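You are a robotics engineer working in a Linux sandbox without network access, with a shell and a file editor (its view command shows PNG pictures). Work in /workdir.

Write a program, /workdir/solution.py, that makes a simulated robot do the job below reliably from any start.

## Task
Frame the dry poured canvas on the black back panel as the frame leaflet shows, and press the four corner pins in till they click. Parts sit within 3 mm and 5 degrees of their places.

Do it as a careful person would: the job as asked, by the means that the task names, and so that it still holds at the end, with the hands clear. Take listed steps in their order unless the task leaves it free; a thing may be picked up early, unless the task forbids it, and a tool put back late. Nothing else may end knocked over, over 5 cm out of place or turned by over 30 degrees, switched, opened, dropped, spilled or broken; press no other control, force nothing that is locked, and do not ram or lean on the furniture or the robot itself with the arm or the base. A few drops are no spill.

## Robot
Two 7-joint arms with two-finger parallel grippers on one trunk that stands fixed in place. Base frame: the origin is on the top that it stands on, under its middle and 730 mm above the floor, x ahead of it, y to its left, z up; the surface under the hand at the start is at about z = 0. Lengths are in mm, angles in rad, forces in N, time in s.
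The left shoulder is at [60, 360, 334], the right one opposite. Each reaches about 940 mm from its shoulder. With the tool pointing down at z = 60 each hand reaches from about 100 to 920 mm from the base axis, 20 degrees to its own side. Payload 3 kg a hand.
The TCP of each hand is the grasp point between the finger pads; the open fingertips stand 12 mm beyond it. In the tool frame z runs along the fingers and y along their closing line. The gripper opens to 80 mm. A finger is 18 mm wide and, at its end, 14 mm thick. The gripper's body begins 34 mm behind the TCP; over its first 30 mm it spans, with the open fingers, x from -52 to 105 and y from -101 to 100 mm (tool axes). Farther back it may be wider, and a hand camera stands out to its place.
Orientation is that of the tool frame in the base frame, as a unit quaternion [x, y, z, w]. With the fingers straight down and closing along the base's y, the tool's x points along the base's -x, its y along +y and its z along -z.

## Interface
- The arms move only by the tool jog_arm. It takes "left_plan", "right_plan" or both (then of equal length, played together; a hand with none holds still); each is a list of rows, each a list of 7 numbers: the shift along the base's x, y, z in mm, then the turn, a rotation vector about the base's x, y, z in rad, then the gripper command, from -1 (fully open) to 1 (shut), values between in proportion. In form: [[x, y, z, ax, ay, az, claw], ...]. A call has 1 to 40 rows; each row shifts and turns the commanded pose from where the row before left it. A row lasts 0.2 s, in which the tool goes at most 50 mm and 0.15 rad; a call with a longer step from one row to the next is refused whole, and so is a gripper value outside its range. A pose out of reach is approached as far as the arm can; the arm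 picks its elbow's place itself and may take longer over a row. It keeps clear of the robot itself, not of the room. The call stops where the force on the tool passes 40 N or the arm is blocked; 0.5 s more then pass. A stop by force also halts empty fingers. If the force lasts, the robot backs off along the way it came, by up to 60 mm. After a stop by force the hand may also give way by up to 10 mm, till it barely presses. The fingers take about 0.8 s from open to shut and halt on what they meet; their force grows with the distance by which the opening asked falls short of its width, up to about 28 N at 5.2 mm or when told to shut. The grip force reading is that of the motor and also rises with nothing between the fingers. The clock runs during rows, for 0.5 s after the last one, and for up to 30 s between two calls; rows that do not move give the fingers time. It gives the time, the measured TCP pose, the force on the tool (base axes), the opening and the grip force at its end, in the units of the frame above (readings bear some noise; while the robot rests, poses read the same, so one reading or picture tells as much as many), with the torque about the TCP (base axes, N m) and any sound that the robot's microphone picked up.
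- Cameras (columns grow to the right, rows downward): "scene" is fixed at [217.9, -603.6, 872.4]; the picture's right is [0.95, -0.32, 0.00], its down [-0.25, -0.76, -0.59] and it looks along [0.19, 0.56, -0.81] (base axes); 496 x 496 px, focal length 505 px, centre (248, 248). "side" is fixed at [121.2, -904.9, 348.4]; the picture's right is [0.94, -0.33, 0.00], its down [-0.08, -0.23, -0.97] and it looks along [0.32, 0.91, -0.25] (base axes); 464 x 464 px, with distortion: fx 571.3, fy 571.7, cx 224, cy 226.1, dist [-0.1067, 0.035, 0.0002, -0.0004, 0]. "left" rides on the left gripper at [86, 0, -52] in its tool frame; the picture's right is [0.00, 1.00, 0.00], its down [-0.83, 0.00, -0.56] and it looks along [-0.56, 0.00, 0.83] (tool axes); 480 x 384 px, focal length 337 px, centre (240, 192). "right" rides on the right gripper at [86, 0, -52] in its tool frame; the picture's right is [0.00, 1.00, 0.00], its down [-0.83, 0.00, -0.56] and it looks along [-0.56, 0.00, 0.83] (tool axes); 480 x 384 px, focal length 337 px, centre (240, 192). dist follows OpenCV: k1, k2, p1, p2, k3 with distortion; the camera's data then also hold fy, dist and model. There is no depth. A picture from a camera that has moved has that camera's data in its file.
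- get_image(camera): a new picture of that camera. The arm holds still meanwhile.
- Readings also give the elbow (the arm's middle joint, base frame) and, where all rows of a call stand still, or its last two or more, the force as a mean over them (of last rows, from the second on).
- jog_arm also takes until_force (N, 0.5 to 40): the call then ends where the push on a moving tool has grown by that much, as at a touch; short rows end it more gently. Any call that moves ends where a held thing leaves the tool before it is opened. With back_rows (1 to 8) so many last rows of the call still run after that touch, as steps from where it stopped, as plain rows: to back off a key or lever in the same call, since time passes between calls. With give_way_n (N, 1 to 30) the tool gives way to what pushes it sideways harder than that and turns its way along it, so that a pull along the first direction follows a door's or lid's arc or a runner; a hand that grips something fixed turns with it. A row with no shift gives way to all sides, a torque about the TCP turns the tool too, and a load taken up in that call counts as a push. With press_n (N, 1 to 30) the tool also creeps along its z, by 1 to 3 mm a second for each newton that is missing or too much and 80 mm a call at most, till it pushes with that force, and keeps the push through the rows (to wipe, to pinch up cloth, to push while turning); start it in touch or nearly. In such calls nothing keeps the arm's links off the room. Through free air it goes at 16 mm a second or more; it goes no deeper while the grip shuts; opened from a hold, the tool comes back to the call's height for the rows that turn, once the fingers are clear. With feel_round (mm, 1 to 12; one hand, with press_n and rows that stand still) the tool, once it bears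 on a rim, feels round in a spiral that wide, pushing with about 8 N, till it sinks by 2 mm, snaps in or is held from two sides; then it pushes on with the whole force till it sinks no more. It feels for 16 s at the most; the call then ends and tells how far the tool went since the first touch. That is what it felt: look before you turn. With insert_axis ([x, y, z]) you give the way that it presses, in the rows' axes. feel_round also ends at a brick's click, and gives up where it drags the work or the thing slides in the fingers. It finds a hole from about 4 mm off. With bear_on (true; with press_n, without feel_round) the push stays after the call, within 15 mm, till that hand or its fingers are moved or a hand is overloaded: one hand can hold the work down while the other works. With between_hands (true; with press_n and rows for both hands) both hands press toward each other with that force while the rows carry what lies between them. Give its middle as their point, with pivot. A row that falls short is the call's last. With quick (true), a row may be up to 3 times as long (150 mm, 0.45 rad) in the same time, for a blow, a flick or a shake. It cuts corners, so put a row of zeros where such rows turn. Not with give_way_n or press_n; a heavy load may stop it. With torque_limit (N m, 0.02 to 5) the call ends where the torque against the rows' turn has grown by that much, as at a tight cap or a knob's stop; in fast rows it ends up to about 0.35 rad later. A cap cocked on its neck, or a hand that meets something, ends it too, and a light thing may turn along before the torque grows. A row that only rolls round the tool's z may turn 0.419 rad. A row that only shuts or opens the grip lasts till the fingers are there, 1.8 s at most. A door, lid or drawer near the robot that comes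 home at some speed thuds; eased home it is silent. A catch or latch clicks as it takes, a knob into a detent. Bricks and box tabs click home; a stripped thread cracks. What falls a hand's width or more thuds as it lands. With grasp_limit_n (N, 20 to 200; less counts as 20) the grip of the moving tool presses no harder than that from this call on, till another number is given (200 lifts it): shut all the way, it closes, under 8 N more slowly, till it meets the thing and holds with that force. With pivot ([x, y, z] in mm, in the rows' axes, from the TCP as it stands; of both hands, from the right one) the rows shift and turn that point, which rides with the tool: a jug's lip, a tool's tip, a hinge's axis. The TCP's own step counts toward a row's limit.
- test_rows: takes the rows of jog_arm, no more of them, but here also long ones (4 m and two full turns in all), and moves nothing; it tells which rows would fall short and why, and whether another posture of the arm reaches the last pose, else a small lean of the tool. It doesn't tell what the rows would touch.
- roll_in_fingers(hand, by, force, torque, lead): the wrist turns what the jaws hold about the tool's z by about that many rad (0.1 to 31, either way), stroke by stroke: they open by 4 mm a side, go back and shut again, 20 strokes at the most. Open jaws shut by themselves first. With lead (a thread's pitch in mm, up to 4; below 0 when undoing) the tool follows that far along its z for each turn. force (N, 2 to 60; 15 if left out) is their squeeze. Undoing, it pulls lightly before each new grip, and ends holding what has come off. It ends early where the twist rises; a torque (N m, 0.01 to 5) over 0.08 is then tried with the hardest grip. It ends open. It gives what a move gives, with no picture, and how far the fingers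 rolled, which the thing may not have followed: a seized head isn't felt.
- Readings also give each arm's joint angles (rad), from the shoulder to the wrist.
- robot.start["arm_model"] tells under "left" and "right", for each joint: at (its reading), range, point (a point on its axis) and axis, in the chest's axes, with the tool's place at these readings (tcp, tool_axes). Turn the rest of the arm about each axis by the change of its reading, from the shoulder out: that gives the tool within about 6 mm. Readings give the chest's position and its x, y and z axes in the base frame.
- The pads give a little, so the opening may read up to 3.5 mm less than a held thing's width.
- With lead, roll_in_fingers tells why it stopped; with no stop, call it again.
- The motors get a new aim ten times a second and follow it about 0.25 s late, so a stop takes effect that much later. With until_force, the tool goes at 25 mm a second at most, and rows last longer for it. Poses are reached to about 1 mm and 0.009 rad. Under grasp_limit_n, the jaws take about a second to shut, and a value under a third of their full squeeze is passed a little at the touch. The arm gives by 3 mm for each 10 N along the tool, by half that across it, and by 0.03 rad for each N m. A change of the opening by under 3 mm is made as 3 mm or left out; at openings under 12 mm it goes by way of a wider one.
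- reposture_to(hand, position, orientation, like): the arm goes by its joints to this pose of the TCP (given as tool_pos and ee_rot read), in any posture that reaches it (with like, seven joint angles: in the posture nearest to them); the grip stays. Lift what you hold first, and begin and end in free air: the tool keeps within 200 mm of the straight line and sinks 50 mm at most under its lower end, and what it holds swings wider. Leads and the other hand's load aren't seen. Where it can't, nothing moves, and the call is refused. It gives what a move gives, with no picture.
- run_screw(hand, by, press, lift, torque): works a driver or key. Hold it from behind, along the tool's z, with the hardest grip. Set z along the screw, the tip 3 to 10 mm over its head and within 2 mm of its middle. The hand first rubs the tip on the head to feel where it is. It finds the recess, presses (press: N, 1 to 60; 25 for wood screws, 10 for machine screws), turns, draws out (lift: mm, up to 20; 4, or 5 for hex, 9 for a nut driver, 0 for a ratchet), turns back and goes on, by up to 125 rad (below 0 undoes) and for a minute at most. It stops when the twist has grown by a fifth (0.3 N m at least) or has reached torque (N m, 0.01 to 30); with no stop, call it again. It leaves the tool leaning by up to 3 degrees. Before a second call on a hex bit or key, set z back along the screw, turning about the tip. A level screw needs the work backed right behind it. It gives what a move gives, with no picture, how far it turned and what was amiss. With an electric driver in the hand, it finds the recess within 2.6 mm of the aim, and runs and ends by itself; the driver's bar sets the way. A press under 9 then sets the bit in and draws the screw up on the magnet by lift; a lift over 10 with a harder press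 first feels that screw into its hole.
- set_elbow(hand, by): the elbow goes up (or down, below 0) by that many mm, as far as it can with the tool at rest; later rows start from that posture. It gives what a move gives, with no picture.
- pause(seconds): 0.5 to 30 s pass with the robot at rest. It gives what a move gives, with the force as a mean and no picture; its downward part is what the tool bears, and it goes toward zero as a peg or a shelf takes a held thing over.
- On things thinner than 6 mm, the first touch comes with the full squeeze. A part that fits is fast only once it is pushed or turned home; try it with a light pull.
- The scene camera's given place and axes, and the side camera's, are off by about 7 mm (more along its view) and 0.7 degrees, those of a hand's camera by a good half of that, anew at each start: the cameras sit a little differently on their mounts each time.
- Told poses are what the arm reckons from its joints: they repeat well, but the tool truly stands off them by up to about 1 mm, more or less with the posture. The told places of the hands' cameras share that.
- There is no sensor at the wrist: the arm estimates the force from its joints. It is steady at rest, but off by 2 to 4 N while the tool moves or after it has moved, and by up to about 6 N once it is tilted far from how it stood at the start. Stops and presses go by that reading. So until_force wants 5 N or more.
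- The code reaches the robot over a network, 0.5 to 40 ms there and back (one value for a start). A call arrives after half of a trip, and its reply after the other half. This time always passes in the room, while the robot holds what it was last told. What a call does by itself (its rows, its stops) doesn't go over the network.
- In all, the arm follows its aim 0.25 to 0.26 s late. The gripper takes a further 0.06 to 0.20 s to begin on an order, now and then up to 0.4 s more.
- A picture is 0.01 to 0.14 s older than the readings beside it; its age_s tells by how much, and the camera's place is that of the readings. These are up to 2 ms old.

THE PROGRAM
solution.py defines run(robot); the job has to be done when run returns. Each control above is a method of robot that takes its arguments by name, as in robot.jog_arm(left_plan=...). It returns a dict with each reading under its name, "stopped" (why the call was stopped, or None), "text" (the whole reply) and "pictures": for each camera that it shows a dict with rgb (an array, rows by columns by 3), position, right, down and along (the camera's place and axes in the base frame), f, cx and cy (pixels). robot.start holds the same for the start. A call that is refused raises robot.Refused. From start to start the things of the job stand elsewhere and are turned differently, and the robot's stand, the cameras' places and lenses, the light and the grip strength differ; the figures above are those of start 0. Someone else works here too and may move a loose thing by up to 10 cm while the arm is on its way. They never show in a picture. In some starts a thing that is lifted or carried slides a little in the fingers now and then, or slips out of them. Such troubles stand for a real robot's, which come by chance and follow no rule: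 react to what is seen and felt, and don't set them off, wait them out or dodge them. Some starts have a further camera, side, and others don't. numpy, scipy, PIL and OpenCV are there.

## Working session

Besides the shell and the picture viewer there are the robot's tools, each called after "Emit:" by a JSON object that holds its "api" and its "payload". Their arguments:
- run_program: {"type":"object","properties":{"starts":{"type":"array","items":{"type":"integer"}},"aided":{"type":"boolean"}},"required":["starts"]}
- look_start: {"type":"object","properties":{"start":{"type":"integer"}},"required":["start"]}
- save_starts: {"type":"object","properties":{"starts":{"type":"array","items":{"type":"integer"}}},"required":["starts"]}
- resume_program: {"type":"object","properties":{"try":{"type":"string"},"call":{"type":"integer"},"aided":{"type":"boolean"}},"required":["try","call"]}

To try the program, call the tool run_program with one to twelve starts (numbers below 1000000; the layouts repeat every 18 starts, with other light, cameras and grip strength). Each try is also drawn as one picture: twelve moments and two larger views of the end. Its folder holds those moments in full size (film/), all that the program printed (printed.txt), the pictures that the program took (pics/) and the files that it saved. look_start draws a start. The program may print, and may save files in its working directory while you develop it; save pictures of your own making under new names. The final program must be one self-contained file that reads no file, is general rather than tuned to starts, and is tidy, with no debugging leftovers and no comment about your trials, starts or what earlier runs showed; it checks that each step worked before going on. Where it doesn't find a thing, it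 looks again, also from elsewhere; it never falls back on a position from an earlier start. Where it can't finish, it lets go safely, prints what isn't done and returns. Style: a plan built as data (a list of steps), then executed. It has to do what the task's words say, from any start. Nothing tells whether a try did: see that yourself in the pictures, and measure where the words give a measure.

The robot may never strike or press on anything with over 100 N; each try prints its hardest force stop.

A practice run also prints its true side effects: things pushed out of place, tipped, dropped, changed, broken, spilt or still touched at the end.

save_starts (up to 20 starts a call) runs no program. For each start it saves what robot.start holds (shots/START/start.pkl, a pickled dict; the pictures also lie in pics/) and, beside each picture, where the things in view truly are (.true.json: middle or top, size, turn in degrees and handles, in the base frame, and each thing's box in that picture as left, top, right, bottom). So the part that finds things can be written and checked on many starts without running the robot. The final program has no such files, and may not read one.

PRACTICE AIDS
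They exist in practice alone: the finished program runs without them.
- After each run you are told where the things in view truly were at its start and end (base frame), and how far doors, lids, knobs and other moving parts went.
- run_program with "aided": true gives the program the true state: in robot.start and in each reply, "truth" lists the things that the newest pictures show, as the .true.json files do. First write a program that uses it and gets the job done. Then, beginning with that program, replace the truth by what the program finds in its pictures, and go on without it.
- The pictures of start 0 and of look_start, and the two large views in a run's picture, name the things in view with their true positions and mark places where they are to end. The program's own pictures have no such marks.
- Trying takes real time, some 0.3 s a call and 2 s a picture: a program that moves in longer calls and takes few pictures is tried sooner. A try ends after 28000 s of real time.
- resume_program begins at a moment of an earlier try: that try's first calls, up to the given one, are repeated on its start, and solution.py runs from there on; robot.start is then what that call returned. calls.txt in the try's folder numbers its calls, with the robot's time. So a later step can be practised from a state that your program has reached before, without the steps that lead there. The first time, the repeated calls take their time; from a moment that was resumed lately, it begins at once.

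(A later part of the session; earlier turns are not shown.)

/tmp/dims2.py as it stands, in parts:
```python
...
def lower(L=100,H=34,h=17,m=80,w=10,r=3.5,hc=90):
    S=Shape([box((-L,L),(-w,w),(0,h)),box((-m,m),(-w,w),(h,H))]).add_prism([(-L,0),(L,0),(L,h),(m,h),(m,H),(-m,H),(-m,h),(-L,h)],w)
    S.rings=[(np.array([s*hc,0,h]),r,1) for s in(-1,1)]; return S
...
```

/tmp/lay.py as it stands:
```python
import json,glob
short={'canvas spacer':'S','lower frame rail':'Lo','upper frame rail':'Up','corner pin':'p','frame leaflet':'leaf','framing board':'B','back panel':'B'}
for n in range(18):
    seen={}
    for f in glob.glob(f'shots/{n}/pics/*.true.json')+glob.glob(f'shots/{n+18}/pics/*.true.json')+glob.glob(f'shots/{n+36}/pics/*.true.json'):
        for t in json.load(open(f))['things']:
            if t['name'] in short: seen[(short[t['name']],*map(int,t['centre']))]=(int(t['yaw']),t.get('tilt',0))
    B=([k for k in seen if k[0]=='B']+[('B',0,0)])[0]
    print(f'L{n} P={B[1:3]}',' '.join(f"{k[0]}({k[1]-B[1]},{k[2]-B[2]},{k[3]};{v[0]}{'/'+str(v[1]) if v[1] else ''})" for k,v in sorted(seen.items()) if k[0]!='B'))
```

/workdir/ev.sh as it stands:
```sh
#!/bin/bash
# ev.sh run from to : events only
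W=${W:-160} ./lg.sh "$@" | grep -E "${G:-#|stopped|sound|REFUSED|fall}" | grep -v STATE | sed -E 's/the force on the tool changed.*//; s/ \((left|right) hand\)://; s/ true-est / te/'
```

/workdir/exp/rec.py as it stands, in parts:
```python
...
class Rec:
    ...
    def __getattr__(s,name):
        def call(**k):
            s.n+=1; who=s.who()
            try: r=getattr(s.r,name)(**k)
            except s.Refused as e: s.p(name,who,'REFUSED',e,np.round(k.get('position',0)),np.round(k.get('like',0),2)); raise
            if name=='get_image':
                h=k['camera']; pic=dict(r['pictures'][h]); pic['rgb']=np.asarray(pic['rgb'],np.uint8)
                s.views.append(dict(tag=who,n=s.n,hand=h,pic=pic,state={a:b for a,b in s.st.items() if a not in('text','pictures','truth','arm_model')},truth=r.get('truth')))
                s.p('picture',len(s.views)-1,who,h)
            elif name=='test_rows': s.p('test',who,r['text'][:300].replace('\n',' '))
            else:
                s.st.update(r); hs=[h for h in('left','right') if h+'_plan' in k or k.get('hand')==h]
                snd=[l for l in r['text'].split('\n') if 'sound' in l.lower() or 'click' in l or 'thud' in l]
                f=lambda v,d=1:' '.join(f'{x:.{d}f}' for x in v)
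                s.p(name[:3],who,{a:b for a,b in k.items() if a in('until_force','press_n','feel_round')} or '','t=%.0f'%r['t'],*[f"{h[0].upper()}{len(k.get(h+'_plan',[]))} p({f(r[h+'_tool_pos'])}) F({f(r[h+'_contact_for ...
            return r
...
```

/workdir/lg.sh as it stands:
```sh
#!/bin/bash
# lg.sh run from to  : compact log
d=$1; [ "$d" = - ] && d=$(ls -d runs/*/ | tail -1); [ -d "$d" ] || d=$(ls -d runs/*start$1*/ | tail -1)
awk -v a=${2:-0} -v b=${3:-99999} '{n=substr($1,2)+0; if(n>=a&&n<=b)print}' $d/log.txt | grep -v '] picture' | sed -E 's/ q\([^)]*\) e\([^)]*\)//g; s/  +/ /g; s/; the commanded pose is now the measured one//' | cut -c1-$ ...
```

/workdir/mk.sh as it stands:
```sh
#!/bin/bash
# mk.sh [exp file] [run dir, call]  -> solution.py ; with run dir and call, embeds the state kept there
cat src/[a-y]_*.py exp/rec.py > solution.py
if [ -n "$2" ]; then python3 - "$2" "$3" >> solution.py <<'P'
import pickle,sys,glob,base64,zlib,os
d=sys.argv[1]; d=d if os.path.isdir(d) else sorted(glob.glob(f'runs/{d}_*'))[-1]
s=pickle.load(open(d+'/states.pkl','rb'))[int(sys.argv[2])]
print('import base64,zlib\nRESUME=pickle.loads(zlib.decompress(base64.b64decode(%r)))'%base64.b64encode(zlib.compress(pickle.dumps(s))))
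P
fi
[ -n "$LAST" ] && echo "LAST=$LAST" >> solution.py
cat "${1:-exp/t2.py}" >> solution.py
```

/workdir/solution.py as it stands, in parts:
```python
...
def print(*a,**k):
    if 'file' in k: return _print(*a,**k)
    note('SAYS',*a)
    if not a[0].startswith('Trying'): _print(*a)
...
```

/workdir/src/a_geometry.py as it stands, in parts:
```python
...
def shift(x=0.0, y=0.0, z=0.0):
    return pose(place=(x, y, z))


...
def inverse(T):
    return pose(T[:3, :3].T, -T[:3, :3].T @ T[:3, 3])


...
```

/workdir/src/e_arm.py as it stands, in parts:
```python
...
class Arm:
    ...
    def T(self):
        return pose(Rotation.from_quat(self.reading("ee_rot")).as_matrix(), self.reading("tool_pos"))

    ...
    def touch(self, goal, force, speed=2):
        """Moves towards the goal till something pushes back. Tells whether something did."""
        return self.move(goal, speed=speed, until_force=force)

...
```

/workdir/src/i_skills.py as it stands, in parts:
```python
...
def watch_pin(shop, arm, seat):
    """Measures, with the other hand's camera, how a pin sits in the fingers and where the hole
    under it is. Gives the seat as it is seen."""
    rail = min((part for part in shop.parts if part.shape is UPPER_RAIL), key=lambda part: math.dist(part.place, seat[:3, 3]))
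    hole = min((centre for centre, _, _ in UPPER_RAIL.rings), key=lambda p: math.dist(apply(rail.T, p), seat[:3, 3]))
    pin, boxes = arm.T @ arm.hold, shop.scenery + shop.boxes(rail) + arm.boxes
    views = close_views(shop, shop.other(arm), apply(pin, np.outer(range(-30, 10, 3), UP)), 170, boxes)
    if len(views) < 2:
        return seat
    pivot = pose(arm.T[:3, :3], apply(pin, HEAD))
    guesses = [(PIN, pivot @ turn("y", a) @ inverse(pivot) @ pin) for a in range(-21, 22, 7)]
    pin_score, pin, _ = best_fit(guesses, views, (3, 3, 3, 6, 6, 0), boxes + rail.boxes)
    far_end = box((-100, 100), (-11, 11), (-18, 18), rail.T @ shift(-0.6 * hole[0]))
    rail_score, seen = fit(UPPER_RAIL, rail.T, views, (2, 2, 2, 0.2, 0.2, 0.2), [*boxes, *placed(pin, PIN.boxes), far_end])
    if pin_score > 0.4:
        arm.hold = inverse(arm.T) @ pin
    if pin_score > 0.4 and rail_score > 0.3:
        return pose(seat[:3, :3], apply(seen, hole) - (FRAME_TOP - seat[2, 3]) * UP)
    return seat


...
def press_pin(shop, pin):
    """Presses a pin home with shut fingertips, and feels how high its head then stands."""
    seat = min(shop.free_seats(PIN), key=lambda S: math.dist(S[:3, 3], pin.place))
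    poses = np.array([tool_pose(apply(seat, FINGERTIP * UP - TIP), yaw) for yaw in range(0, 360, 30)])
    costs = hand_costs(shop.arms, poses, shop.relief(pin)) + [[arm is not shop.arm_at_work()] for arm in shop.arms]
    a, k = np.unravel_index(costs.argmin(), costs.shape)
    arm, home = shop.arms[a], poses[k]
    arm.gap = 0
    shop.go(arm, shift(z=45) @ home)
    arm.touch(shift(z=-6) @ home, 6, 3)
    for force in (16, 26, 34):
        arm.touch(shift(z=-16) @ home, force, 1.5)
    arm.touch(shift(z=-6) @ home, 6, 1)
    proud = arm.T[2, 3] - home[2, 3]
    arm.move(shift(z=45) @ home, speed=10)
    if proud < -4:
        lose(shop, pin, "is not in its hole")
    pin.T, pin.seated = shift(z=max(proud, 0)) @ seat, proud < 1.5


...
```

```bash
cd /workdir; G='#|REFUSED|seat_pin/touch|sound|click' W=170 ./ev.sh 214; grep STATE runs/027_start214/log.txt; tail -1 runs/027_start214/log.txt
```

```text
[10] # inspect pin 0.72 [ 2.3 0.1 -0.1 -1.5 -1.1 0.2] te[-0.8 0.2 0. ] tilt 83 at [-123.6 72.7 17. ] misfit 76.1
[11] # PICK pin [-123.6 72.7 17. ] L1.2(l39 k0 d0.2)
[16] # last_look pin 0.70 [ 0. 0. 0.4 0.2 -0. 0. ] te[-0.5 0.4 -0. ] tilt 83
[22] # look_at_load pin 0.59 [-0.1 0.6 -0.3 -0.3 0.1 0. ] te[-0.6 0.6 0.4] tilt 83
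[23] # LAND 4.312454234870697
[29] # look_at_load pin 0.63 [-0.1 0.6 0.5 -0.1 -0.3 -0. ] te[-1.2 1.1 -0.1] tilt 0
[41] # watch_pin pin 0.71 [-0.6 -1.4 1.6 1.5 0.8 0. ] te[-0.2 -0.2 -1.7] tilt 1 est tilt 1.3
[41] # watch_pin upper rail 0.91 [ 0.8 -0.7 1.7 0.1 0.1 0.2] te[-0.5 0.6 -1. ] tilt 0
[46] # LAND 5.323510766228478
[48] jog seat_pin/touch {'until_force': 6} t=681 L8 p(445.9 143.7 96.1) F(-0.9 0.6 1.2) w13.4 
[49] jog seat_pin/touch {'until_force': 14} t=684 L13 p(445.6 143.6 78.8) F(-0.9 0.6 -4.5) w13.4 stopped in row 12 
[76] # inspect pin 0.71 [ 0.6 -0.5 -0.7 0.4 2.5 -0.2] te[-0.8 -0.4 -0.1] tilt 65 at [156.3 -34.9 12.1] misfit 98.4
[77] # PICK pin [156.3 -34.9 12.1] R2.3(l32 k0 d1.1)
[81] # last_look pin 0.66 [-0. -0.6 0. 0.8 0. 0. ] te[-1.1 -1. -0.1] tilt 65
[87] # look_at_load pin 0.66 [ 0.1 -0.7 -0.3 -0.3 0.2 0. ] te[-0.9 -0.5 0.6] tilt 65
[88] # LAND 9.424295805899575
[94] # look_at_load pin 0.61 [ 0.2 -0.3 -0.8 0. 0.5 0. ] te[-1.5 -0.8 0.6] tilt 1
[106] # watch_pin pin 0.55 [-0.6 0.7 2.9 0.6 0. 0. ] te[-0.8 -0.2 -2.2] tilt 1 est tilt 0.8
[106] # watch_pin upper rail 0.86 [-0.6 -0.2 0.6 0. -0. 0. ] te[-0.3 0.5 -0.2] tilt 0
[111] # LAND 12.003167482632584
[113] jog seat_pin/touch {'until_force': 6} t=772 R8 p(444.0 -50.1 94.4) F(-0.9 1.2 1.3) w13.4 
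[114] jog seat_pin/touch {'until_force': 14} t=775 R10 p(444.3 -49.8 80.2) F(-2.1 0.0 14.8) w13.4 
[141] # inspect pin 0.68 [-0.2 1.6 0.3 -2.8 0.9 1.3] te[-0.3 -0.4 -0.2] tilt 65 at [ -66.5 -385.7 12.2] misfit 311.2
[142] # PICK pin [ -66.5 -385.7 12.2] L3.8(l32 k0 d1.1)
[146] # last_look pin 0.62 [-0. 1.3 0.2 0.1 0. -0. ] te[ 0.6 0.6 -0.3] tilt 65
[152] # look_at_load pin 0.52 [ 0.2 -0. -0.7 -0.6 0.3 0. ] te[-0.2 0.7 0.1] tilt 65
[153] # LAND 12.862959868841912
[158] # look_at_load pin 0.64 [-0.1 0.9 -0.1 -0.9 -0.1 -0. ] te[-0.8 1. 1.5] tilt 1
[169] # watch_pin pin 0.67 [-0.1 -1.4 0.2 1.8 -1. -0. ] te[-0.5 -0.4 0.2] tilt 0 est tilt 1.4
[169] # watch_pin upper rail 0.86 [-0.2 -0.9 0.6 -0. 0. 0. ] te[-0.5 0.4 0.1] tilt 0
[174] # LAND 11.63537951390719
[176] jog seat_pin/touch {'until_force': 6} t=863 L8 p(270.1 139.6 95.6) F(-1.2 -0.9 1.7) w13.4 
[177] jog seat_pin/touch {'until_force': 14} t=865 L10 p(270.5 140.0 79.5) F(-2.3 0.7 13.8) w13.4 
[207] # inspect pin 0.80 [-0.3 -0.3 0.2 -1.1 2.1 0.1] te[-0.4 -0.1 -0.4] tilt 83 at [ 142.8 -177.2 17.4] misfit 129.9
[208] # PICK pin [ 142.8 -177.2 17.4] L4.4(l32 k10 d1.3)
[213] # last_look pin 0.63 [ 0. 0.5 0.5 -0.6 0. -0. ] te[-0.8 0.5 -0.4] tilt 83
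[219] # look_at_load pin 0.52 [ 0.7 2.2 -1.1 2.1 0.2 0. ] te[-0.8 0.4 1.1] tilt 81
[220] # LAND 13.776170002944433
[224] # look_at_load pin 0.63 [-0.1 -1.3 -0.5 0.1 0.3 0. ] te[ 0.7 -0.3 0.3] tilt 2
[234] # watch_pin pin 0.80 [-1.1 -1.5 3.5 -2.1 -1.9 0. ] te[-1.1 0.3 -3.1] tilt 2 est tilt 2.6
[234] # watch_pin upper rail 0.84 [0.1 0.4 1. 0. 0.1 0.1] te[-1. -0.1 -0.6] tilt 0
[238] # LAND 11.259067399020545
[240] jog seat_pin/touch {'until_force': 6} t=957 L8 p(265.1 -51.1 91.2) F(0.9 -2.7 2.5) w13.6 
[241] jog seat_pin/touch {'until_force': 14} t=960 L10 p(264.7 -51.7 75.8) F(0.1 -3.6 -3.4) w13.6 stopped in row 10 
[257] # SAYS The canvas is framed.
[257] # END cpu 53 real 333
[0] # STATE pin cpu 4 real 0
[61] # STATE pin cpu 22 real 84
[126] # STATE pin cpu 35 real 167
[192] # STATE pin cpu 45 real 246
[257] # END cpu 53 real 333
```

```bash
cd /workdir; grep -il click runs/*/printed.txt runs/*/log.txt runs/*/calls.txt 2>/dev/null | head; grep -i -h -m3 'click\|thud' runs/*/printed.txt runs/*/log.txt 2>/dev/null | cut -c1-300 | head -10; W=130 ./lg.sh 214 52 61;  W=130 ./lg.sh 214 118 126
```

```text
[52] jog seat_pin/press_pin t=688 L1 p(446.0 143.7 140.2) F(-2.1 -0.3 -1.5) w0.0 
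[53] rep seat_pin/press_pin/swing t=691 L0 p(427.8 170.0 109.5) F(0.5 0.4 0.0) w0.0 
[54] rep seat_pin/press_pin/swing t=694 L0 p(443.1 138.7 121.7) F(0.9 -0.5 -1.3) w0.0 
[55] jog seat_pin/press_pin t=694 L1 p(443.6 137.3 120.3) F(-0.4 -0.8 -1.0) w0.0 
[56] jog seat_pin/press_pin/touch {'until_force': 6} t=698 L18 p(443.8 137.3 88.7) F(-0.4 0.1 0.4) w0.0 stopped in row 14 (left ha
[57] jog seat_pin/press_pin/touch {'until_force': 16} t=701 L20 p(444.0 137.5 76.4) F(-0.6 -0.7 0.2) w0.0 stopped in row 13 (left 
[58] jog seat_pin/press_pin/touch {'until_force': 26} t=703 L11 p(444.4 137.6 76.3) F(-0.4 -0.3 0.9) w0.0 stopped in row 9 (left h
[59] jog seat_pin/press_pin/touch {'until_force': 34} t=706 L11 p(443.9 137.8 76.3) F(-1.2 0.5 3.0) w0.0 stopped in row 10 (left h
[60] jog seat_pin/press_pin/touch {'until_force': 6} t=707 L7 p(443.6 137.9 76.3) F(-0.8 0.3 0.9) w0.0 stopped in row 4 (left hand
[61] jog seat_pin/press_pin t=708 L5 p(443.1 138.5 120.2) F(0.7 -2.1 -1.7) w0.0 
[61] # STATE pin cpu 22 real 84
[118] rep seat_pin/press_pin/swing t=782 R0 p(414.6 -61.0 124.1) F(0.4 0.1 1.1) w0.0 
[119] rep seat_pin/press_pin/swing t=785 R0 p(443.5 -41.6 146.2) F(0.1 -1.7 -0.6) w0.0 
[120] jog seat_pin/press_pin t=786 R1 p(443.6 -42.0 121.0) F(0.3 -0.2 0.0) w0.0 
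[121] jog seat_pin/press_pin/touch {'until_force': 6} t=789 R18 p(443.9 -42.1 92.1) F(0.0 0.6 1.3) w0.0 stopped in row 12 (right h
[122] jog seat_pin/press_pin/touch {'until_force': 16} t=793 R22 p(444.5 -41.8 76.7) F(0.6 -0.9 1.2) w0.0 stopped in row 15 (right
[123] jog seat_pin/press_pin/touch {'until_force': 26} t=795 R12 p(444.2 -41.5 76.6) F(0.7 -0.9 1.2) w0.0 stopped in row 9 (right 
[124] jog seat_pin/press_pin/touch {'until_force': 34} t=798 R12 p(444.8 -41.4 76.5) F(-0.5 -0.3 2.3) w0.0 stopped in row 12 (righ
[125] jog seat_pin/press_pin/touch {'until_force': 6} t=799 R7 p(444.7 -41.5 76.5) F(-0.3 -0.7 0.3) w0.0 stopped in row 3 (right h
[126] jog seat_pin/press_pin t=800 R5 p(443.5 -42.2 120.7) F(0.0 -0.4 -0.4) w0.0 
[126] # STATE pin cpu 35 real 167
```

View /workdir/runs/027_start214/film.png

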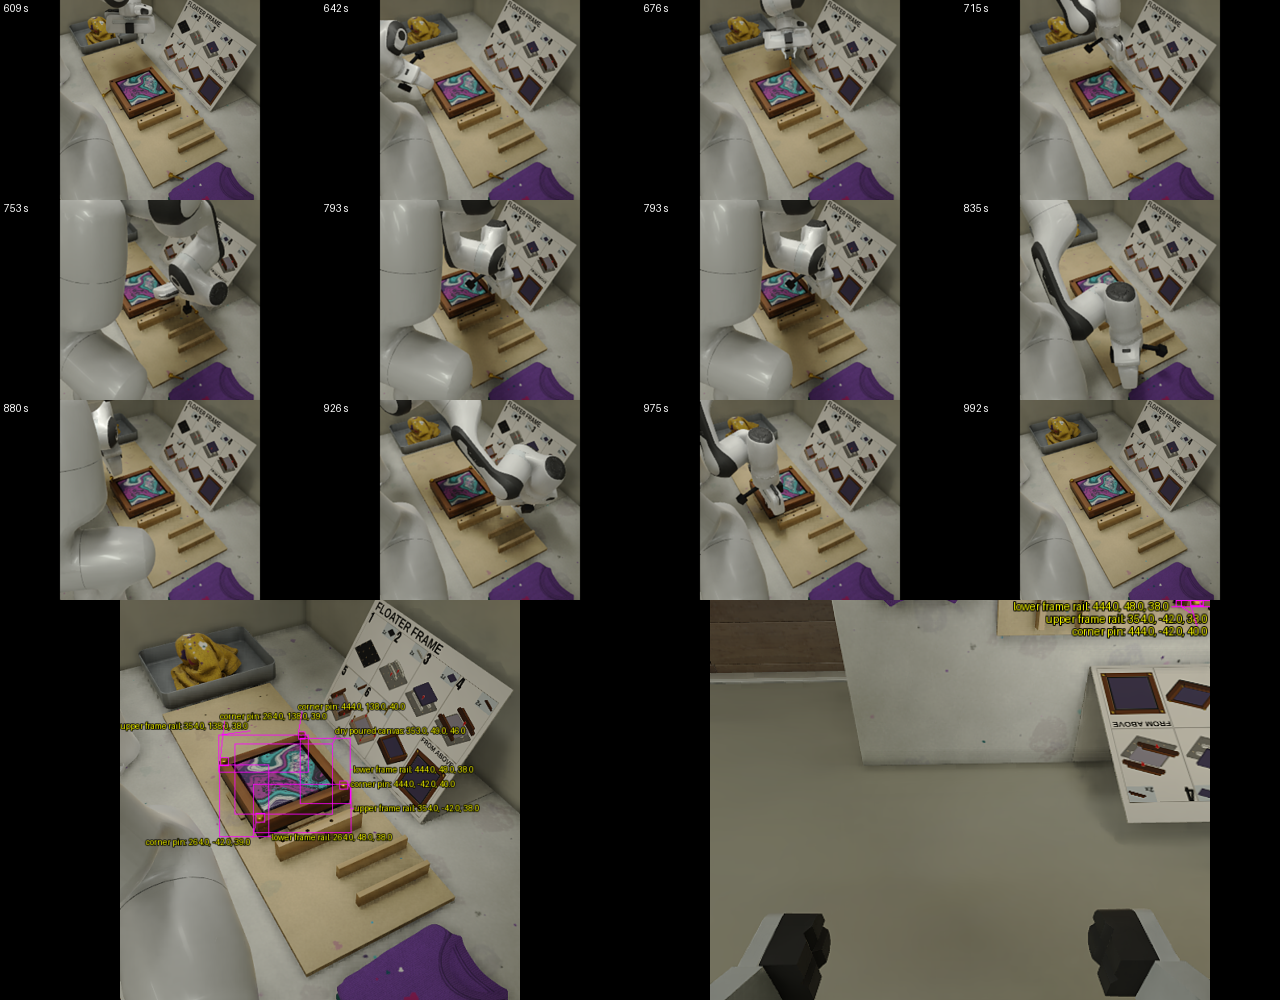

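```bash
cd /workdir; cat > exp/e9.py <<'E'
def run(robot):
    s=robot.start
    print(sorted(s.keys()))
    r=robot.jog_arm(left_plan=[[0,0,-1.5,0,0,0,1]]*18,until_force=16)
    print(r['text']); print({k:v for k,v in r.items() if k not in('text','pictures','truth')}.keys())
E
cp exp/e9.py solution.py
```

```text
(no output)
```

Emit:
{"api": "resume_program", "payload": {"try": "runs/027_start214", "call": 344}}

```text
start 214: the program ran to its end; ended at 701 s after 1 calls; force stops 0; side effects: ff pin2 is still touched; ff spacer0 does not stay where it was left; picture: runs/028_start214/film.png
truly, at the start (base frame, mm): canvas spacer middle [293.0, -232.0, 25.0], turned -90.0 degrees; canvas spacer middle [218.0, -217.0, 25.0], turned 88.0 degrees; dry poured canvas middle [413.0, -232.0, 51.0], turned -90.0 degrees; lower frame rail middle [336.0, 183.0, 29.0], turned -3.0 degrees; upper frame rail middle [375.0, 279.0, 29.0], turned 175.0 degrees; lower frame rail middle [353.0, 329.0, 29.0], turned 0.0 degrees; upper frame rail middle [443.0, 413.0, 29.0], turned -175.0 degrees; corner pin middle [496.0, -129.0, 17.0], turned 18.0 degrees; corner pin middle [287.0, -337.0, 12.0], turned -92.0 degrees; corner pin middle [229.0, 121.0, 17.0], turned 94.0 degrees; corner pin middle [509.0, 13.0, 12.0], turned -27.0 degrees; frame leaflet middle [647.0, 48.0, 133.0], turned -90.0 degrees; framing board middle [353.0, 48.0, 28.0], turned -90.0 degrees; back panel middle [353.0, 48.0, 21.0], turned -90.0 degrees; folded purple paint shirt middle [339.0, -457.0, 31.0], turned -89.0 degrees; yellow paint shirt middle [369.0, 571.0, 36.0], its own corners (two of the hem, then the upper outer ends) [[373.0, 492.0, 5.0], [365.0, 564.0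, 5.0], [467.0, 620.0, 5.0], [292.0, 516.0, 5.0]], the middle of its top edge [392.0, 655.0, 9.0], 20% lying open
truly, at the end (base frame, mm): dry poured canvas middle [353.0, 49.0, 46.0], turned -90.0 degrees; lower frame rail middle [444.0, 48.0, 38.0], turned 90.0 degrees; upper frame rail middle [354.0, 138.0, 38.0], turned -180.0 degrees; lower frame rail middle [264.0, 48.0, 38.0], turned -89.0 degrees; upper frame rail middle [354.0, -42.0, 38.0], turned 180.0 degrees; corner pin middle [496.0, -129.0, 17.0], turned 18.0 degrees; corner pin middle [287.0, -338.0, 12.0], turned -101.0 degrees; corner pin middle [443.0, 138.0, 39.0], turned 78.0 degrees; corner pin middle [509.0, 13.0, 12.0], turned -26.0 degrees; back panel middle [354.0, 48.0, 21.0], turned -90.0 degrees; framing board middle [353.0, 48.0, 28.0], turned -90.0 degrees; frame leaflet middle [647.0, 48.0, 133.0], turned -90.0 degrees; laundry tray middle [378.0, 568.0, 25.0], turned 0.0 degrees; yellow paint shirt middle [369.0, 571.0, 36.0], its own corners (two of the hem, then the upper outer ends) [[373.0, 492.0, 5.0], [365.0, 564.0, 5.0], [467.0, 620.0, 5.0], [292.0, 516.0, 5.0]], the middle of its top edge [392.0, 655.0, 9.0], 20% lying open
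['arm_model', 'chest axes', 'chest position', 'hardest press of base, trunk or arm so far', "left joints allow a turn about the tool's z of", 'left_contact_force', 'left_ee_rot', 'left_elbow', 'left_gripper_force', 'left_gripper_width', 'left_joint angles', 'left_tool_pos', 'left_torque', 'pictures', 'right_contact_force', 'right_ee_rot', 'right_elbow', 'right_gripper_force', 'right_gripper_width', 'right_joint angles', 'right_tool_pos', 'right_torque', 'stopped', 'stopped in row 14 (left hand)', 'stops so far', 't', 'text']
t: 700.9
left_tool_pos: [444.2, 137.3, 76.2]
left_ee_rot: [0.002, 1.0, 0.003, -0.001]
left_contact_force: [-0.8, -0.3, 0.8]
left_torque: [0.11, 0.07, 0.04]
left_gripper_width: 0.0
left_gripper_force: 28.1
left_joint angles: [0.562, 0.243, -0.033, 2.574, 0.016, 0.33, 0.511]
left_elbow: [193.0, 279.0, 621.0]
right_tool_pos: [479.9, -399.6, 600.1]
right_ee_rot: [-0.002, 1.0, -0.002, -0.001]
right_contact_force: [0.3, 0.0, -1.0]
right_torque: [0.13, -0.04, 0.05]
right_gripper_width: 80.0
right_gripper_force: 0.0
right_joint angles: [-0.093, -0.346, 0.0, 1.742, -0.003, 1.747, -0.098]
right_elbow: [31.1, -357.1, 659.1]
left joints allow a turn about the tool's z of: [4.887, -2.269]
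chest position: [0.0, 0.2, 333.9]
chest axes: [[1.0, 0.0, 0.0], [0.0, 1.0, 0.0], [0.0, 0.0, 1.0]]
heard: snap
hardest press of base, trunk or arm so far: 37 N
stops so far: 1
stopped in row 14 (left hand): the force on the tool changed by as much as was asked; the commanded pose now lies on the row's line, as far along as the tool got
dict_keys(['stopped', 't', 'left_tool_pos', 'left_ee_rot', 'left_contact_force', 'left_torque', 'left_gripper_width', 'left_gripper_force', 'left_joint angles', 'left_elbow', 'right_tool_pos', 'right_ee_rot', 'right_contact_force', 'right_torque', 'right_gripper_width', 'right_gripper_force', 'right_joint angles', 'right_elbow', "left joints allow a turn about the tool's z of", 'chest position', 'chest axes', 'heard', 'hardest press of base, trunk or arm so far', 'stops so far', 'stopped in row 14 (left hand)'])
```

```bash
cd /workdir; python3 - <<'E'
def sub(f,a,b,n=1):
    s=open(f).read(); assert s.count(a)>=1,(f,a); s=s.replace(a,b) if n==0 else s.replace(a,b,n); open(f,'w').write(s)
sub('src/i_skills.py','''    arm.touch(shift(z=-6) @ home, 6, 3)
    for force in (16, 26, 34):
        arm.touch(shift(z=-16) @ home, force, 1.5)
    arm.touch(shift(z=-6) @ home, 6, 1)
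    proud = arm.T[2, 3] - home[2, 3]
''','''    shop.readings["heard"] = ""
    for force, speed in ((6, 3), (18, 1.5), (26, 1.5), (34, 1.5)):
        arm.touch(shift(z=-0.4 * force - 4) @ home, force, speed)
        proud = arm.T[2, 3] - home[2, 3]
        if proud < -4 or proud < 1.5 and force > 6 and "snap" in shop.readings["heard"]:
            break
''')
sub('src/i_skills.py','''        arm.hold = inverse(arm.T) @ pin
''','''        arm.hold = inverse(arm.T) @ shift(z=(arm.T @ arm.hold - pin)[2, 3]) @ pin
''')
sub('exp/rec.py',"snd=[l for l in r['text'].split('\\n') if 'sound' in l.lower() or 'click' in l or 'thud' in l]",
"snd=['# HEARD '+str(r['heard'])] if 'heard' in r else []\n                hp=r.get('hardest press of base, trunk or arm so far')\n                if hp!=s.hp: snd.append('# HARDEST %s'%hp); s.hp=hp")
sub('exp/rec.py',"s.n=0;","s.n=0; s.hp=None;")
sub('exp/rec.py',"r['stopped'] or '',*snd)","*snd,r['stopped'] or '')")
E
./mk.sh; python3 -c "import solution"; python3 /tmp/lay.py 2>&1 | head -60
```

```text
L0 P=(353, -52) Lo(-79,127,29;-3) Lo(-52,280,29;-8) S(-158,-147,13;92) S(-69,-291,25;58) Up(0,339,29;0) Up(140,56,29;-88) leaf(278,-19,133;-88) p(-155,41,13;-163/103) p(-49,-128,17;139/83) p(63,-118,17;110/83) p(123,-85,17;29/83)
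L1 P=(353, -52) Lo(66,156,29;-15) Lo(68,301,29;3) S(-155,-236,23;34/9) S(-60,-280,25;-90) Up(0,223,29;0) Up(0,339,29;0) leaf(292,-43,133;-92) p(-172,-374,6;65/83) p(-172,-373,6;65/83) p(-158,14,12;177/65) p(16,-182,17;-106/83) p(124,-136,17;60/83)
L2 P=(303, 98) Lo(-42,183,29;180) Lo(0,281,29;0) S(-162,-196,21;-112/13) S(-9,-369,25;1) Up(0,223,29;0) Up(63,343,29;12) leaf(294,0,133;-90) p(-152,-342,13;-172/105) p(141,-24,18;29/119) p(142,-53,16;20/77) p(153,-98,13;25/103)
L3 P=(353, -52) Lo(0,165,29;0) Lo(0,281,29;0) S(-135,-210,25;101) S(-60,-280,25;-90) Up(-68,355,29;168) Up(139,29,29;86) leaf(290,78,133;-90) p(-142,-100,17;155/116) p(20,-133,17;-82/83) p(46,-181,17;-70/83) p(183,-118,5;171/83)
L4 P=(353, -52) Lo(-162,-6,26;69/12) Lo(0,281,29;0) S(-159,-244,21;-71/15) S(-60,-280,25;-90) Up(-42,187,29;0) Up(0,339,29;0) leaf(292,-3,133;-89) p(-120,-128,17;160/83) p(0,136,17;6/83) p(5,-123,21;-139/93) p(182,-32,5;-164/83)
L5 P=(353, -52) Lo(-115,188,29;169) Lo(39,278,29;-3) S(-82,-133,25;179) S(-60,-280,25;-90) Up(-95,126,29;179) Up(-50,339,29;-6) leaf(277,12,133;-88) p(-168,-301,5;163/83) p(-144,72,15;154/76) p(-121,-163,17;85/83) p(125,35,21;41/93)
L6 P=(0, 0) Lo(303,163,29;0) Lo(303,279,29;0) S(172,-308,25;93) S(292,-374,25;-4) Up(303,221,29;0) Up(352,332,29;6) leaf(573,20,133;-92) p(179,-165,17;120/83) p(237,-181,17;65/83) p(346,135,17;110/83) p(415,-169,17;-27/83)
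L7 P=(303, 48) Lo(0,281,29;0) Lo(61,133,29;-177) S(-115,-280,25;-90) S(-60,-280,25;-90) Up(0,339,29;0) Up(39,226,29;174) leaf(292,-7,133;-90) p(-156,-275,12;-152/102) p(-146,-38,15;154/74) p(-122,-135,17;148/83) p(152,-106,12;40/65)
L8 P=(353, 48) Lo(0,165,29;0) Lo(68,274,29;3) S(-176,-264,10;96/90) S(-115,-280,25;-90) Up(-21,339,29;-4) Up(0,223,29;0) leaf(284,-40,133;-90) p(-196,-172,5;-136/83) p(-157,-75,12;150/101) p(-150,129,13;-39/106) p(-119,-19,17;-21/83)
L9 P=(353, 48) Lo(0,281,29;0) Lo(46,170,29;-2) S(-128,-120,25;89) S(-95,-291,25;30) Up(0,223,29;0) Up(0,339,29;0) leaf(285,87,133;-91) p(-137,-355,17;101/80) p(-133,100,17;-99/82) p(22,-386,12;-93/65) p(121,-146,17;80/83)
L10 P=(303, 98) Lo(0,165,29;0) Lo(0,281,29;0) S(-139,-250,25;65) S(-60,-280,25;-90) Up(0,223,29;0) Up(0,339,29;0) leaf(289,7,133;-93) p(-121,-374,16;-9/79) p(-13,-135,17;-57/83) p(143,57,17;45/116) p(160,78,5;-16/83)
L11 P=(0, 0) Lo(303,163,29;0) Lo(303,279,29;0) S(188,-282,25;-90) S(243,-282,25;-90) Up(303,221,29;0) Up(303,337,29;0) leaf(592,-27,133;-90) p(140,-242,5;173/83) p(231,-120,17;47/83) p(378,-160,40;-90) p(446,10,16;30/113)
L12 P=(353, 98) Lo(-55,156,29;17) Lo(0,281,29;0) S(-161,-258,21;73/15) S(172,-284,10;87/90) Up(-63,350,29;-169) Up(0,223,29;0) leaf(297,-24,133;-91) p(-77,-377,17;-104/116) p(158,-61,12;28/65)
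L13 P=(353, -2) Lo(0,165,29;0) Lo(0,281,29;0) S(-141,-297,25;-92) S(-60,-280,25;-90) Up(-35,377,29;-1) Up(0,223,29;0) leaf(290,28,133;-91) p(-152,76,13;-152/104) p(-87,129,17;-68/83) p(94,-121,17;-39/83) p(158,16,5;-44/83)
L14 P=(353, 48) Lo(0,165,29;0) Lo(0,281,29;0) S(-115,-280,25;-90) S(-60,-280,25;-90) Up(-18,345,29;-170) Up(0,223,29;0) leaf(298,-28,133;-90) p(145,-13,15;53/111) p(151,35,12;0/65)
L15 P=(353, -52) Lo(0,281,29;0) Lo(20,174,29;-1) S(-115,-280,25;-90) S(-60,-280,25;-90) Up(0,223,29;0) Up(0,339,29;0) leaf(258,-85,133;-90) p(-183,-267,5;-17/83) p(-130,-120,17;148/83) p(-80,-386,12;-88/65) p(136,-35,17;-26/83)
L16 P=(353, 48) Lo(-17,135,29;-3) Lo(0,281,29;0) S(-135,-265,25;88) S(-60,-280,25;-90) Up(22,231,29;175) Up(90,365,29;-175) leaf(294,0,133;-90) p(-124,73,17;94/83) p(-66,-385,12;-92/65) p(143,-177,17;18/83) p(156,-35,12;-27/65)
L17 P=(303, -52) Lo(-40,268,29;-4) Lo(61,138,29;179) S(-115,-280,25;-90) S(-61,-288,25;77) Up(-69,187,29;-4) Up(52,345,29;-175) leaf(283,27,133;-89) p(-142,5,16;173/77) p(-127,-55,17;-103/83) p(-107,-134,17;169/83) p(-6,-138,17;-109/83)
```

Emit:
{"api": "run_program", "payload": {"starts": [189,187], "aided": true}}

```text
start 189: the program ran to its end; ended at 6665 s after 2895 calls; force stops 0; side effects: none; picture: runs/029_start189/film.png
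truly, at the start (base frame, mm): canvas spacer middle [258.0, -243.0, 25.0], turned 29.0 degrees; canvas spacer middle [225.0, -72.0, 25.0], turned 89.0 degrees; dry poured canvas middle [413.0, -232.0, 51.0], turned -90.0 degrees; lower frame rail middle [399.0, 218.0, 29.0], turned -2.0 degrees; upper frame rail middle [353.0, 271.0, 29.0], turned 0.0 degrees; lower frame rail middle [353.0, 329.0, 29.0], turned 0.0 degrees; upper frame rail middle [353.0, 387.0, 29.0], turned 0.0 degrees; corner pin middle [216.0, -307.0, 17.0], turned 101.0 degrees; corner pin middle [220.0, 148.0, 17.0], turned -99.0 degrees; corner pin middle [474.0, -98.0, 17.0], turned 80.0 degrees; corner pin middle [375.0, -339.0, 12.0], turned -93.0 degrees; frame leaflet middle [638.0, 135.0, 133.0], turned -91.0 degrees; back panel middle [353.0, 48.0, 21.0], turned -90.0 degrees; framing board middle [353.0, 48.0, 28.0], turned -90.0 degrees; folded purple paint shirt middle [339.0, -457.0, 31.0], turned -89.0 degrees
truly, at the end (base frame, mm): canvas spacer middle [313.0, 48.0, 34.0], turned -90.0 degrees; canvas spacer middle [391.0, 48.0, 34.0], turned 89.0 degrees; dry poured canvas middle [352.0, 48.0, 46.0], turned -90.0 degrees; lower frame rail middle [262.0, 49.0, 38.0], turned -90.0 degrees; upper frame rail middle [353.0, 168.0, 27.0], turned 0.0 degrees; lower frame rail middle [442.0, 48.0, 38.0], turned 89.0 degrees; upper frame rail middle [353.0, 138.0, 38.0], turned 0.0 degrees; corner pin middle [216.0, -307.0, 17.0], turned 101.0 degrees; corner pin middle [220.0, 148.0, 17.0], turned -99.0 degrees; corner pin middle [474.0, -98.0, 17.0], turned 80.0 degrees; corner pin middle [375.0, -339.0, 12.0], turned -93.0 degrees; yellow paint shirt middle [369.0, 571.0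, 36.0], its own corners (two of the hem, then the upper outer ends) [[373.0, 492.0, 5.0], [365.0, 564.0, 5.0], [467.0, 620.0, 5.0], [292.0, 516.0, 5.0]], the middle of its top edge [392.0, 655.0, 9.0], 20% lying open; laundry tray middle [378.0, 568.0, 25.0], turned 0.0 degrees; frame leaflet middle [638.0, 135.0, 133.0], turned -91.0 degrees
Giving up: it was tried too often. Not done: set the two upper rails across them; press the four corner pins in; take the hands clear.

start 187: the program ran to its end; ended at 587 s after 394 calls; force stops 0; side effects: ff under1 is still touched; picture: runs/029_start187/film.png
truly, at the start (base frame, mm): canvas spacer middle [243.0, -232.0, 25.0], turned -90.0 degrees; canvas spacer middle [188.0, -232.0, 25.0], turned -90.0 degrees; dry poured canvas middle [363.0, -232.0, 51.0], turned -90.0 degrees; lower frame rail middle [364.0, 181.0, 29.0], turned -178.0 degrees; upper frame rail middle [342.0, 274.0, 29.0], turned 173.0 degrees; lower frame rail middle [303.0, 329.0, 29.0], turned 0.0 degrees; upper frame rail middle [303.0, 387.0, 29.0], turned 0.0 degrees; corner pin middle [181.0, -87.0, 17.0], turned 148.0 degrees; corner pin middle [157.0, 10.0, 15.0], turned 154.0 degrees; corner pin middle [147.0, -227.0, 12.0], turned -152.0 degrees; corner pin middle [455.0, -58.0, 12.0], turned 40.0 degrees; frame leaflet middle [595.0, 41.0, 133.0], turned -90.0 degrees
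truly, at the end (base frame, mm): canvas spacer middle [341.0, 48.0, 34.0], turned -90.0 degrees; canvas spacer middle [263.0, 48.0, 34.0], turned 90.0 degrees; dry poured canvas middle [302.0, 49.0, 46.0], turned -90.0 degrees; lower frame rail middle [212.0, 48.0, 38.0], turned 90.0 degrees; upper frame rail middle [342.0, 274.0, 29.0], turned 173.0 degrees; lower frame rail middle [423.0, 47.0, 287.0], turned -93.0 degrees; upper frame rail middle [303.0, 387.0, 29.0], turned 0.0 degrees; corner pin middle [181.0, -87.0, 17.0], turned 148.0 degrees; corner pin middle [153.0, 12.0, 12.0], turned 145.0 degrees; corner pin middle [146.0, -226.0, 12.0], turned 165.0 degrees; corner pin middle [455.0, -58.0, 12.0], turned 42.0 degrees; frame leaflet middle [595.0, 41.0, 133.0], turned -90.0 degrees; back panel middle [302.0, 48.0, 21.0], turned -90.0 degrees; framing board middle [303.0, 48.0, 28.0], turned -90.0 degrees
Giving up: it was tried too often. Not done: set the two lower rails on their pegs; set the two upper rails across them; press the four corner pins in; take the hands clear.
```

```bash
cd /workdir; G='#|REFUSED' W=150 ./ev.sh 189 | grep -vE 'last_look|seen_shift|LAND' | head -60; tail -1 runs/029_start189/log.txt
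```

```text
[77] # sighted canvas 0.78 [ 60.3 -279.9 50.6] up 1.00 level 0
[77] # sighted upper rail 0.95 [ -0.3 222.7 28.8] up 1.00 level 0
[77] # sighted upper rail 0.94 [ -0.1 338.9 28.4] up 1.00 level 0
[77] # sighted lower rail 0.91 [ 45.9 169.8 29.1] up 1.00 level 0
[77] # sighted lower rail 0.84 [ -0.2 280.7 28.9] up 1.00 level 0
[77] # sighted spacer 0.80 [-127.7 -119.5 24.5] up 1.00 level 0
[77] # sighted spacer 0.75 [ -94.5 -290.4 24.7] up 1.00 level 0
[77] # sighted pin 0.80 [-136.9 -354.4 16.1] up 0.26 level 0
[77] # sighted pin 0.77 [-133.3 99.6 16.5] up 0.18 level 0
[77] # sighted pin 0.76 [ 22.5 -385.5 12.5] up 0.46 level 0
[77] # sighted pin 0.75 [ 120. -145.8 18.1] up 0.15 level 0
[92] # inspect spacer 0.73 [-0.5 0.2 -0. -0.2 -0. -0.1] te[ 0.2 -1. 0.5] tilt 0 at [-128. -120. 24.5] misfit 150.2
[93] # PICK spacer [-128. -120. 24.5] R0.3(o-3/p-15 k0 d0.1)
[103] # look_at_load spacer 0.56 [-0. 0.6 -0.1 -0.3 -0.5 -0.3] te[ 0.8 -0.7 -0.2] tilt 0
[108] # look_at_load spacer 0.56 [-0.2 -0.3 -0.1 -0.5 0.2 0.4] te[ 0.5 -0.2 0.6] tilt 1
[122] # inspect spacer 0.76 [ 0.3 0.7 0.3 0.9 -0.5 -0.3] te[-0.1 -1. 0.2] tilt 0 at [39.3 0.1 33.8] misfit 1.8
[137] # inspect spacer 0.87 [-0.2 -0.3 -0.3 0. 0.1 -0.1] te[-0.1 -1.2 0.7] tilt 0 at [ -94.5 -290.8 24.3] misfit 337.4
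[138] # PICK spacer [ -94.5 -290.8 24.3] L0.7(o-3/p-15 k0 d0.0)
[148] # look_at_load spacer 0.72 [-1.3 0.8 -1.1 -0.8 0.8 -0.3] te[-0.1 -0.7 1.4] tilt 0
[153] # look_at_load spacer 0.64 [-0.6 -0.5 -0.8 0.3 -2.4 0.1] te[-0.9 -1.2 2.1] tilt 1
[167] # inspect spacer 0.89 [ 0.2 0. 0. -0.6 -0.2 0.1] te[-0.2 -0.8 0.5] tilt 0 at [-39.6 -0.2 33.5] misfit 0.9
[182] # inspect canvas 0.70 [-0.1 -0.4 -0.2 0.1 -0.6 -0. ] te[ 0.1 -0.6 0.6] tilt 0 at [ 60.2 -280.3 50.4] misfit 287.0
[201] # lay_canvas canvas 0.41 [-0. -0.6 -1. 0. -0.2 -0.2] te[ 0.2 -1.3 -0.5] tilt 0
[223] # inspect canvas 0.85 [-0.8 0.7 0.5 -0.1 -0.3 0.1] te[-0.1 -1.7 -0. ] tilt 0 at [-0.8 0.7 46. ] misfit 1.5
[233] # inspect lower rail 0.93 [ 0.3 0.3 -0.3 -0.2 -0.3 0. ] te[-0.2 -1. 0.2] tilt 0 at [ 46.3 170.1 28.8] misfit 280.0
[234] # PICK lower rail [ 46.3 170.1 28.8] L1.4(o-27/p-15 k0 d0.6)
[244] # look_at_load lower rail 0.81 [-0.4 1. -0.4 -0.7 0.2 -0.2] te[ 0.7 -1.9 0.4] tilt 0
[249] # look_at_load lower rail 0.79 [-0.5 -0.7 -0.5 0. 0.4 0. ] te[-0.2 -1.1 1.4] tilt 0
[263] # inspect lower rail 0.89 [-0.6 -2.1 -0.1 -0.5 0.1 -0.7] te[ 0.2 -0.7 0.1] tilt 0 at [-91.1 0.7 37.9] misfit 1.8
[274] # inspect lower rail 0.88 [ 0.2 0.3 0. -0.3 0.1 0. ] te[-0. -0.9 0. ] tilt 0 at [ 0. 280.9 29. ] misfit 390.9
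[275] # PICK lower rail [ 0. 280.9 29. ] L1.7(o-3/p-20 k0 d0.8)
[285] # look_at_load lower rail 0.68 [-0. 0.2 -0.3 -0.2 0.2 -0.4] te[-0.6 -0.4 0.1] tilt 0
[290] # look_at_load lower rail 0.77 [ 0.1 -0.4 0.1 0.7 0. 0.1] te[-0.3 -1.6 0.1] tilt 0
[305] # inspect lower rail 0.90 [ 0.5 0.8 -0.2 -0.1 0.1 -0.3] te[ 0. -1.4 0.2] tilt 0 at [89.2 0.5 37.8] misfit 1.4
[315] # inspect upper rail 0.92 [ 0.3 0.5 0. 0.8 -0.1 0. ] te[ 0. -1.2 0.1] tilt 0 at [ -0. 223.2 28.9] misfit 133.8
[316] # PICK upper rail [ -0. 223.2 28.9] L1.6(o38/p-10 k0 d0.7)
[326] # look_at_load upper rail 0.78 [-0.6 0. 1.2 -0.6 1.1 0.1] te[ 0.6 -0.8 -0.7] tilt 0
[331] # look_at_load upper rail 0.81 [ 0.8 0. -1.7 -0.5 -1. -0.2] te[-0.7 -0.2 0.3] tilt 2
[347] # inspect upper rail 0.01 [ 7.4 0.4 -1.2 9.5 -2.4 0.4] te[-7.1 28.2 -9.8] tilt 108 at [ 7.2 89.9 36.8] misfit 10.4
[347] # SAYS Trying again: a upper rail is not where it was.
[357] # sighted lower rail 0.87 [ 0. 119.6 26.6] up 0.28 level 0
[357] # sighted lower rail 0.89 [ 0. 119.6 26.6] up 0.28 level 12
[367] # sighted upper rail 0.42 [88.7 23.7 72.3] up 1.00 level 45
[377] # sighted lower rail 0.54 [ -0.7 118.2 34.4] up -0.30 level 0
[377] # sighted lower rail 0.47 [-137. 119.1 32. ] up 0.86 level 12
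[377] # sighted lower rail 0.33 [90.7 75.4 72.2] up 1.00 level 45
[399] # sighted lower rail 0.68 [ 21. 117.4 35. ] up -0.34 level 0
[399] # sighted lower rail 0.44 [ -1.6 325.7 55.5] up -0.08 level 12
[399] # sighted lower rail 0.32 [ -2.2 318.2 52.2] up -0.39 level 45
[439] # sighted lower rail 0.62 [-103.4 327. 54.1] up -0.39 level 12
[454] # sighted upper rail 0.40 [93.5 62.5 80.6] up 0.99 level 45
[468] # sighted lower rail 0.89 [ -0.4 120.1 27.1] up 0.31 level 0
[468] # sighted lower rail 0.68 [ -0.7 130. 29. ] up 0.02 level 12
[468] # sighted lower rail 0.42 [72.5 6.7 84.2] up 0.92 level 45
[484] # sighted lower rail 0.31 [-103.3 -172.4 80. ] up 0.99 level 0
[484] # sighted lower rail 0.31 [-102.9 -124.8 71. ] up 0.11 level 12
[484] # sighted lower rail 0.45 [ -93.5 -171.2 77.6] up -0.11 level 45
[509] # sighted lower rail 0.83 [ 0.1 119.2 26.6] up 0.31 level 0
[509] # sighted upper rail 0.44 [ -2.9 113.1 35. ] up 0.99 level 12
[509] # sighted lower rail 0.83 [ 0.1 119.2 26.6] up 0.31 level 45
[2895] # END cpu 4673 real 7174
```

```bash
cd /workdir; G='#|REFUSED' W=150 ./ev.sh 187 | grep -vE 'last_look|seen_shift|LAND|sighted' | head -50
```

```text
[86] reposture_to inspect/close_views/swing REFUSED it found no way there; nothing moved [ 219. -232. 157.] [1.3 0.4 0. 2. 0.1 0.8 1.2]
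[89] # inspect spacer 0.94 [ 0.7 0.5 -0.5 0. -0.2 -0.1] te[ 0.4 -0.1 0.6] tilt 0 at [ -60.8 -279.7 24.4] misfit 280.6
[90] # PICK spacer [ -60.8 -279.7 24.4] L1.3(o0/p0 k0 d0.4)
[100] # look_at_load spacer 0.40 [-0.1 0.4 0.1 -0.5 0.7 0.8] te[ 0.1 -0.3 -0.3] tilt 0
[105] # look_at_load spacer 0.32 [-0.2 0.1 0.3 0.5 -0.1 -0.2] te[ 0.6 -0.7 -1.1] tilt 1
[119] # inspect spacer 0.90 [ 0.7 1.1 0.1 0.1 0.1 -0.5] te[ 0.8 -0.3 0.4] tilt 0 at [38.5 0.3 33.6] misfit 1.8
[129] # inspect spacer 0.79 [ 1.1 0.8 -0.4 0.2 -0.1 -0.1] te[ 0.5 -0.3 0.6] tilt 0 at [-115.8 -279.3 24.4] misfit 289.7
[130] # PICK spacer [-115.8 -279.3 24.4] L2.0(o16/p-10 k0 d0.4)
[140] # look_at_load spacer 0.52 [ 0.5 0.3 -1.1 0.2 -1.3 0.1] te[ 0.5 -1.1 1.1] tilt 0
[145] # look_at_load spacer 0.53 [-0.5 -0.3 1.2 0.5 0.5 -0.4] te[-0.1 -0.5 -1.1] tilt 1
[159] # inspect spacer 0.87 [ 0.7 -0.4 -0.2 0.1 0.1 0.3] te[ 0.6 -0.5 0.7] tilt 0 at [-40.3 -0.4 33.3] misfit 0.9
[174] # inspect canvas 0.71 [-0.1 -0.5 0. -0.1 -0.1 0.1] te[-0.2 0.9 0.7] tilt 0 at [ 59.8 -281. 50.3] misfit 287.5
[193] # lay_canvas canvas 0.38 [ 0. -5.2 -0.6 -2.1 -0. 0.3] te[-1.7 3.3 0.1] tilt 0
[215] # inspect canvas 0.87 [-1.4 0.9 1.1 0.1 -0.2 0.2] te[ 0.7 0.2 -0.6] tilt 0 at [-1.4 0.9 46.6] misfit 2.5
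[229] # inspect lower rail 0.92 [ 0.2 0.1 -0.3 -0.2 -0.2 0.1] te[0.3 0.2 0.1] tilt 0 at [ 61.3 132.7 28.9] misfit 254.8
[230] # PICK lower rail [ 61.3 132.7 28.9] L1.6(o-27/p-15 k0 d0.8)
[240] # look_at_load lower rail 0.82 [-0.3 0.2 -0.3 0.4 0.4 0. ] te[ 0.3 -0.7 0.8] tilt 0
[245] # look_at_load lower rail 0.74 [-0.5 -0.2 -0.9 -0.5 3.1 0.4] te[-0.3 -0.4 -1.4] tilt 4
[259] # inspect lower rail 0.88 [-0.2 -1. -0.5 -0.9 -0.2 -0.1] te[0.5 0. 0.5] tilt 0 at [-91.2 0.3 37.5] misfit 2.3
[274] # inspect lower rail 0.90 [0.5 0.8 0.7 1.2 0.1 0.2] te[ 0.2 -0.2 -0. ] tilt 0 at [ 0.8 281.2 29. ] misfit 391.2
[275] # PICK lower rail [ 0.8 281.2 29. ] R2.1(o24/p0 k0 d0.8)
[285] # look_at_load lower rail 0.82 [-0. -0.4 0.1 -0.5 -0.2 0.1] te[0. 0.2 1.2] tilt 0
[291] # look_at_load lower rail 0.82 [ 0.5 -0.5 -0.6 -0.4 -0.1 0.2] te[0.6 0.1 2.2] tilt 1
[305] # inspect lower rail 0.01 [ 22. -3. 0.6 -14. 1.2 2. ] te[ 31.6 23. -11.6] tilt 106 at [ 87.6 -23.1 38.6] misfit 25.1
[305] # SAYS Trying again: a lower rail is not where it was.
[372] # inspect lower rail 0.87 [ 0. -4.2 -0. -2.8 -0.1 2. ] te[-0.4 0.4 0.8] tilt 106 at [119.7 -0.6 26.2] misfit 65.9
[373] # PICK lower rail [119.7 -0.6 26.2] R14.1(o56/p-20 k20 d8.0)
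[383] # look_at_load lower rail 0.80 [-0.3 3.8 -0.9 7.5 -0.2 -5.1] te[-1.3 0.3 0.8] tilt 94
[383] # SAYS Trying again: there is no room to lay down a lower rail.
[384] # SAYS Trying again: there is no room to lay down a lower rail.
[385] # SAYS Trying again: there is no room to lay down a lower rail.
[386] # SAYS Trying again: there is no room to lay down a lower rail.
[387] # SAYS Trying again: there is no room to lay down a lower rail.
[388] # SAYS Trying again: there is no room to lay down a lower rail.
[389] # SAYS Trying again: there is no room to lay down a lower rail.
[390] # SAYS Trying again: there is no room to lay down a lower rail.
[391] # SAYS Trying again: there is no room to lay down a lower rail.
[392] # SAYS Trying again: there is no room to lay down a lower rail.
[393] # SAYS Trying again: there is no room to lay down a lower rail.
[394] # SAYS Trying again: there is no room to lay down a lower rail.
[394] # SAYS Giving up: it was tried too often. Not done: set the two lower rails on their pegs; set the two upper rails across them; press the four c
[394] # END cpu 233 real 509
```

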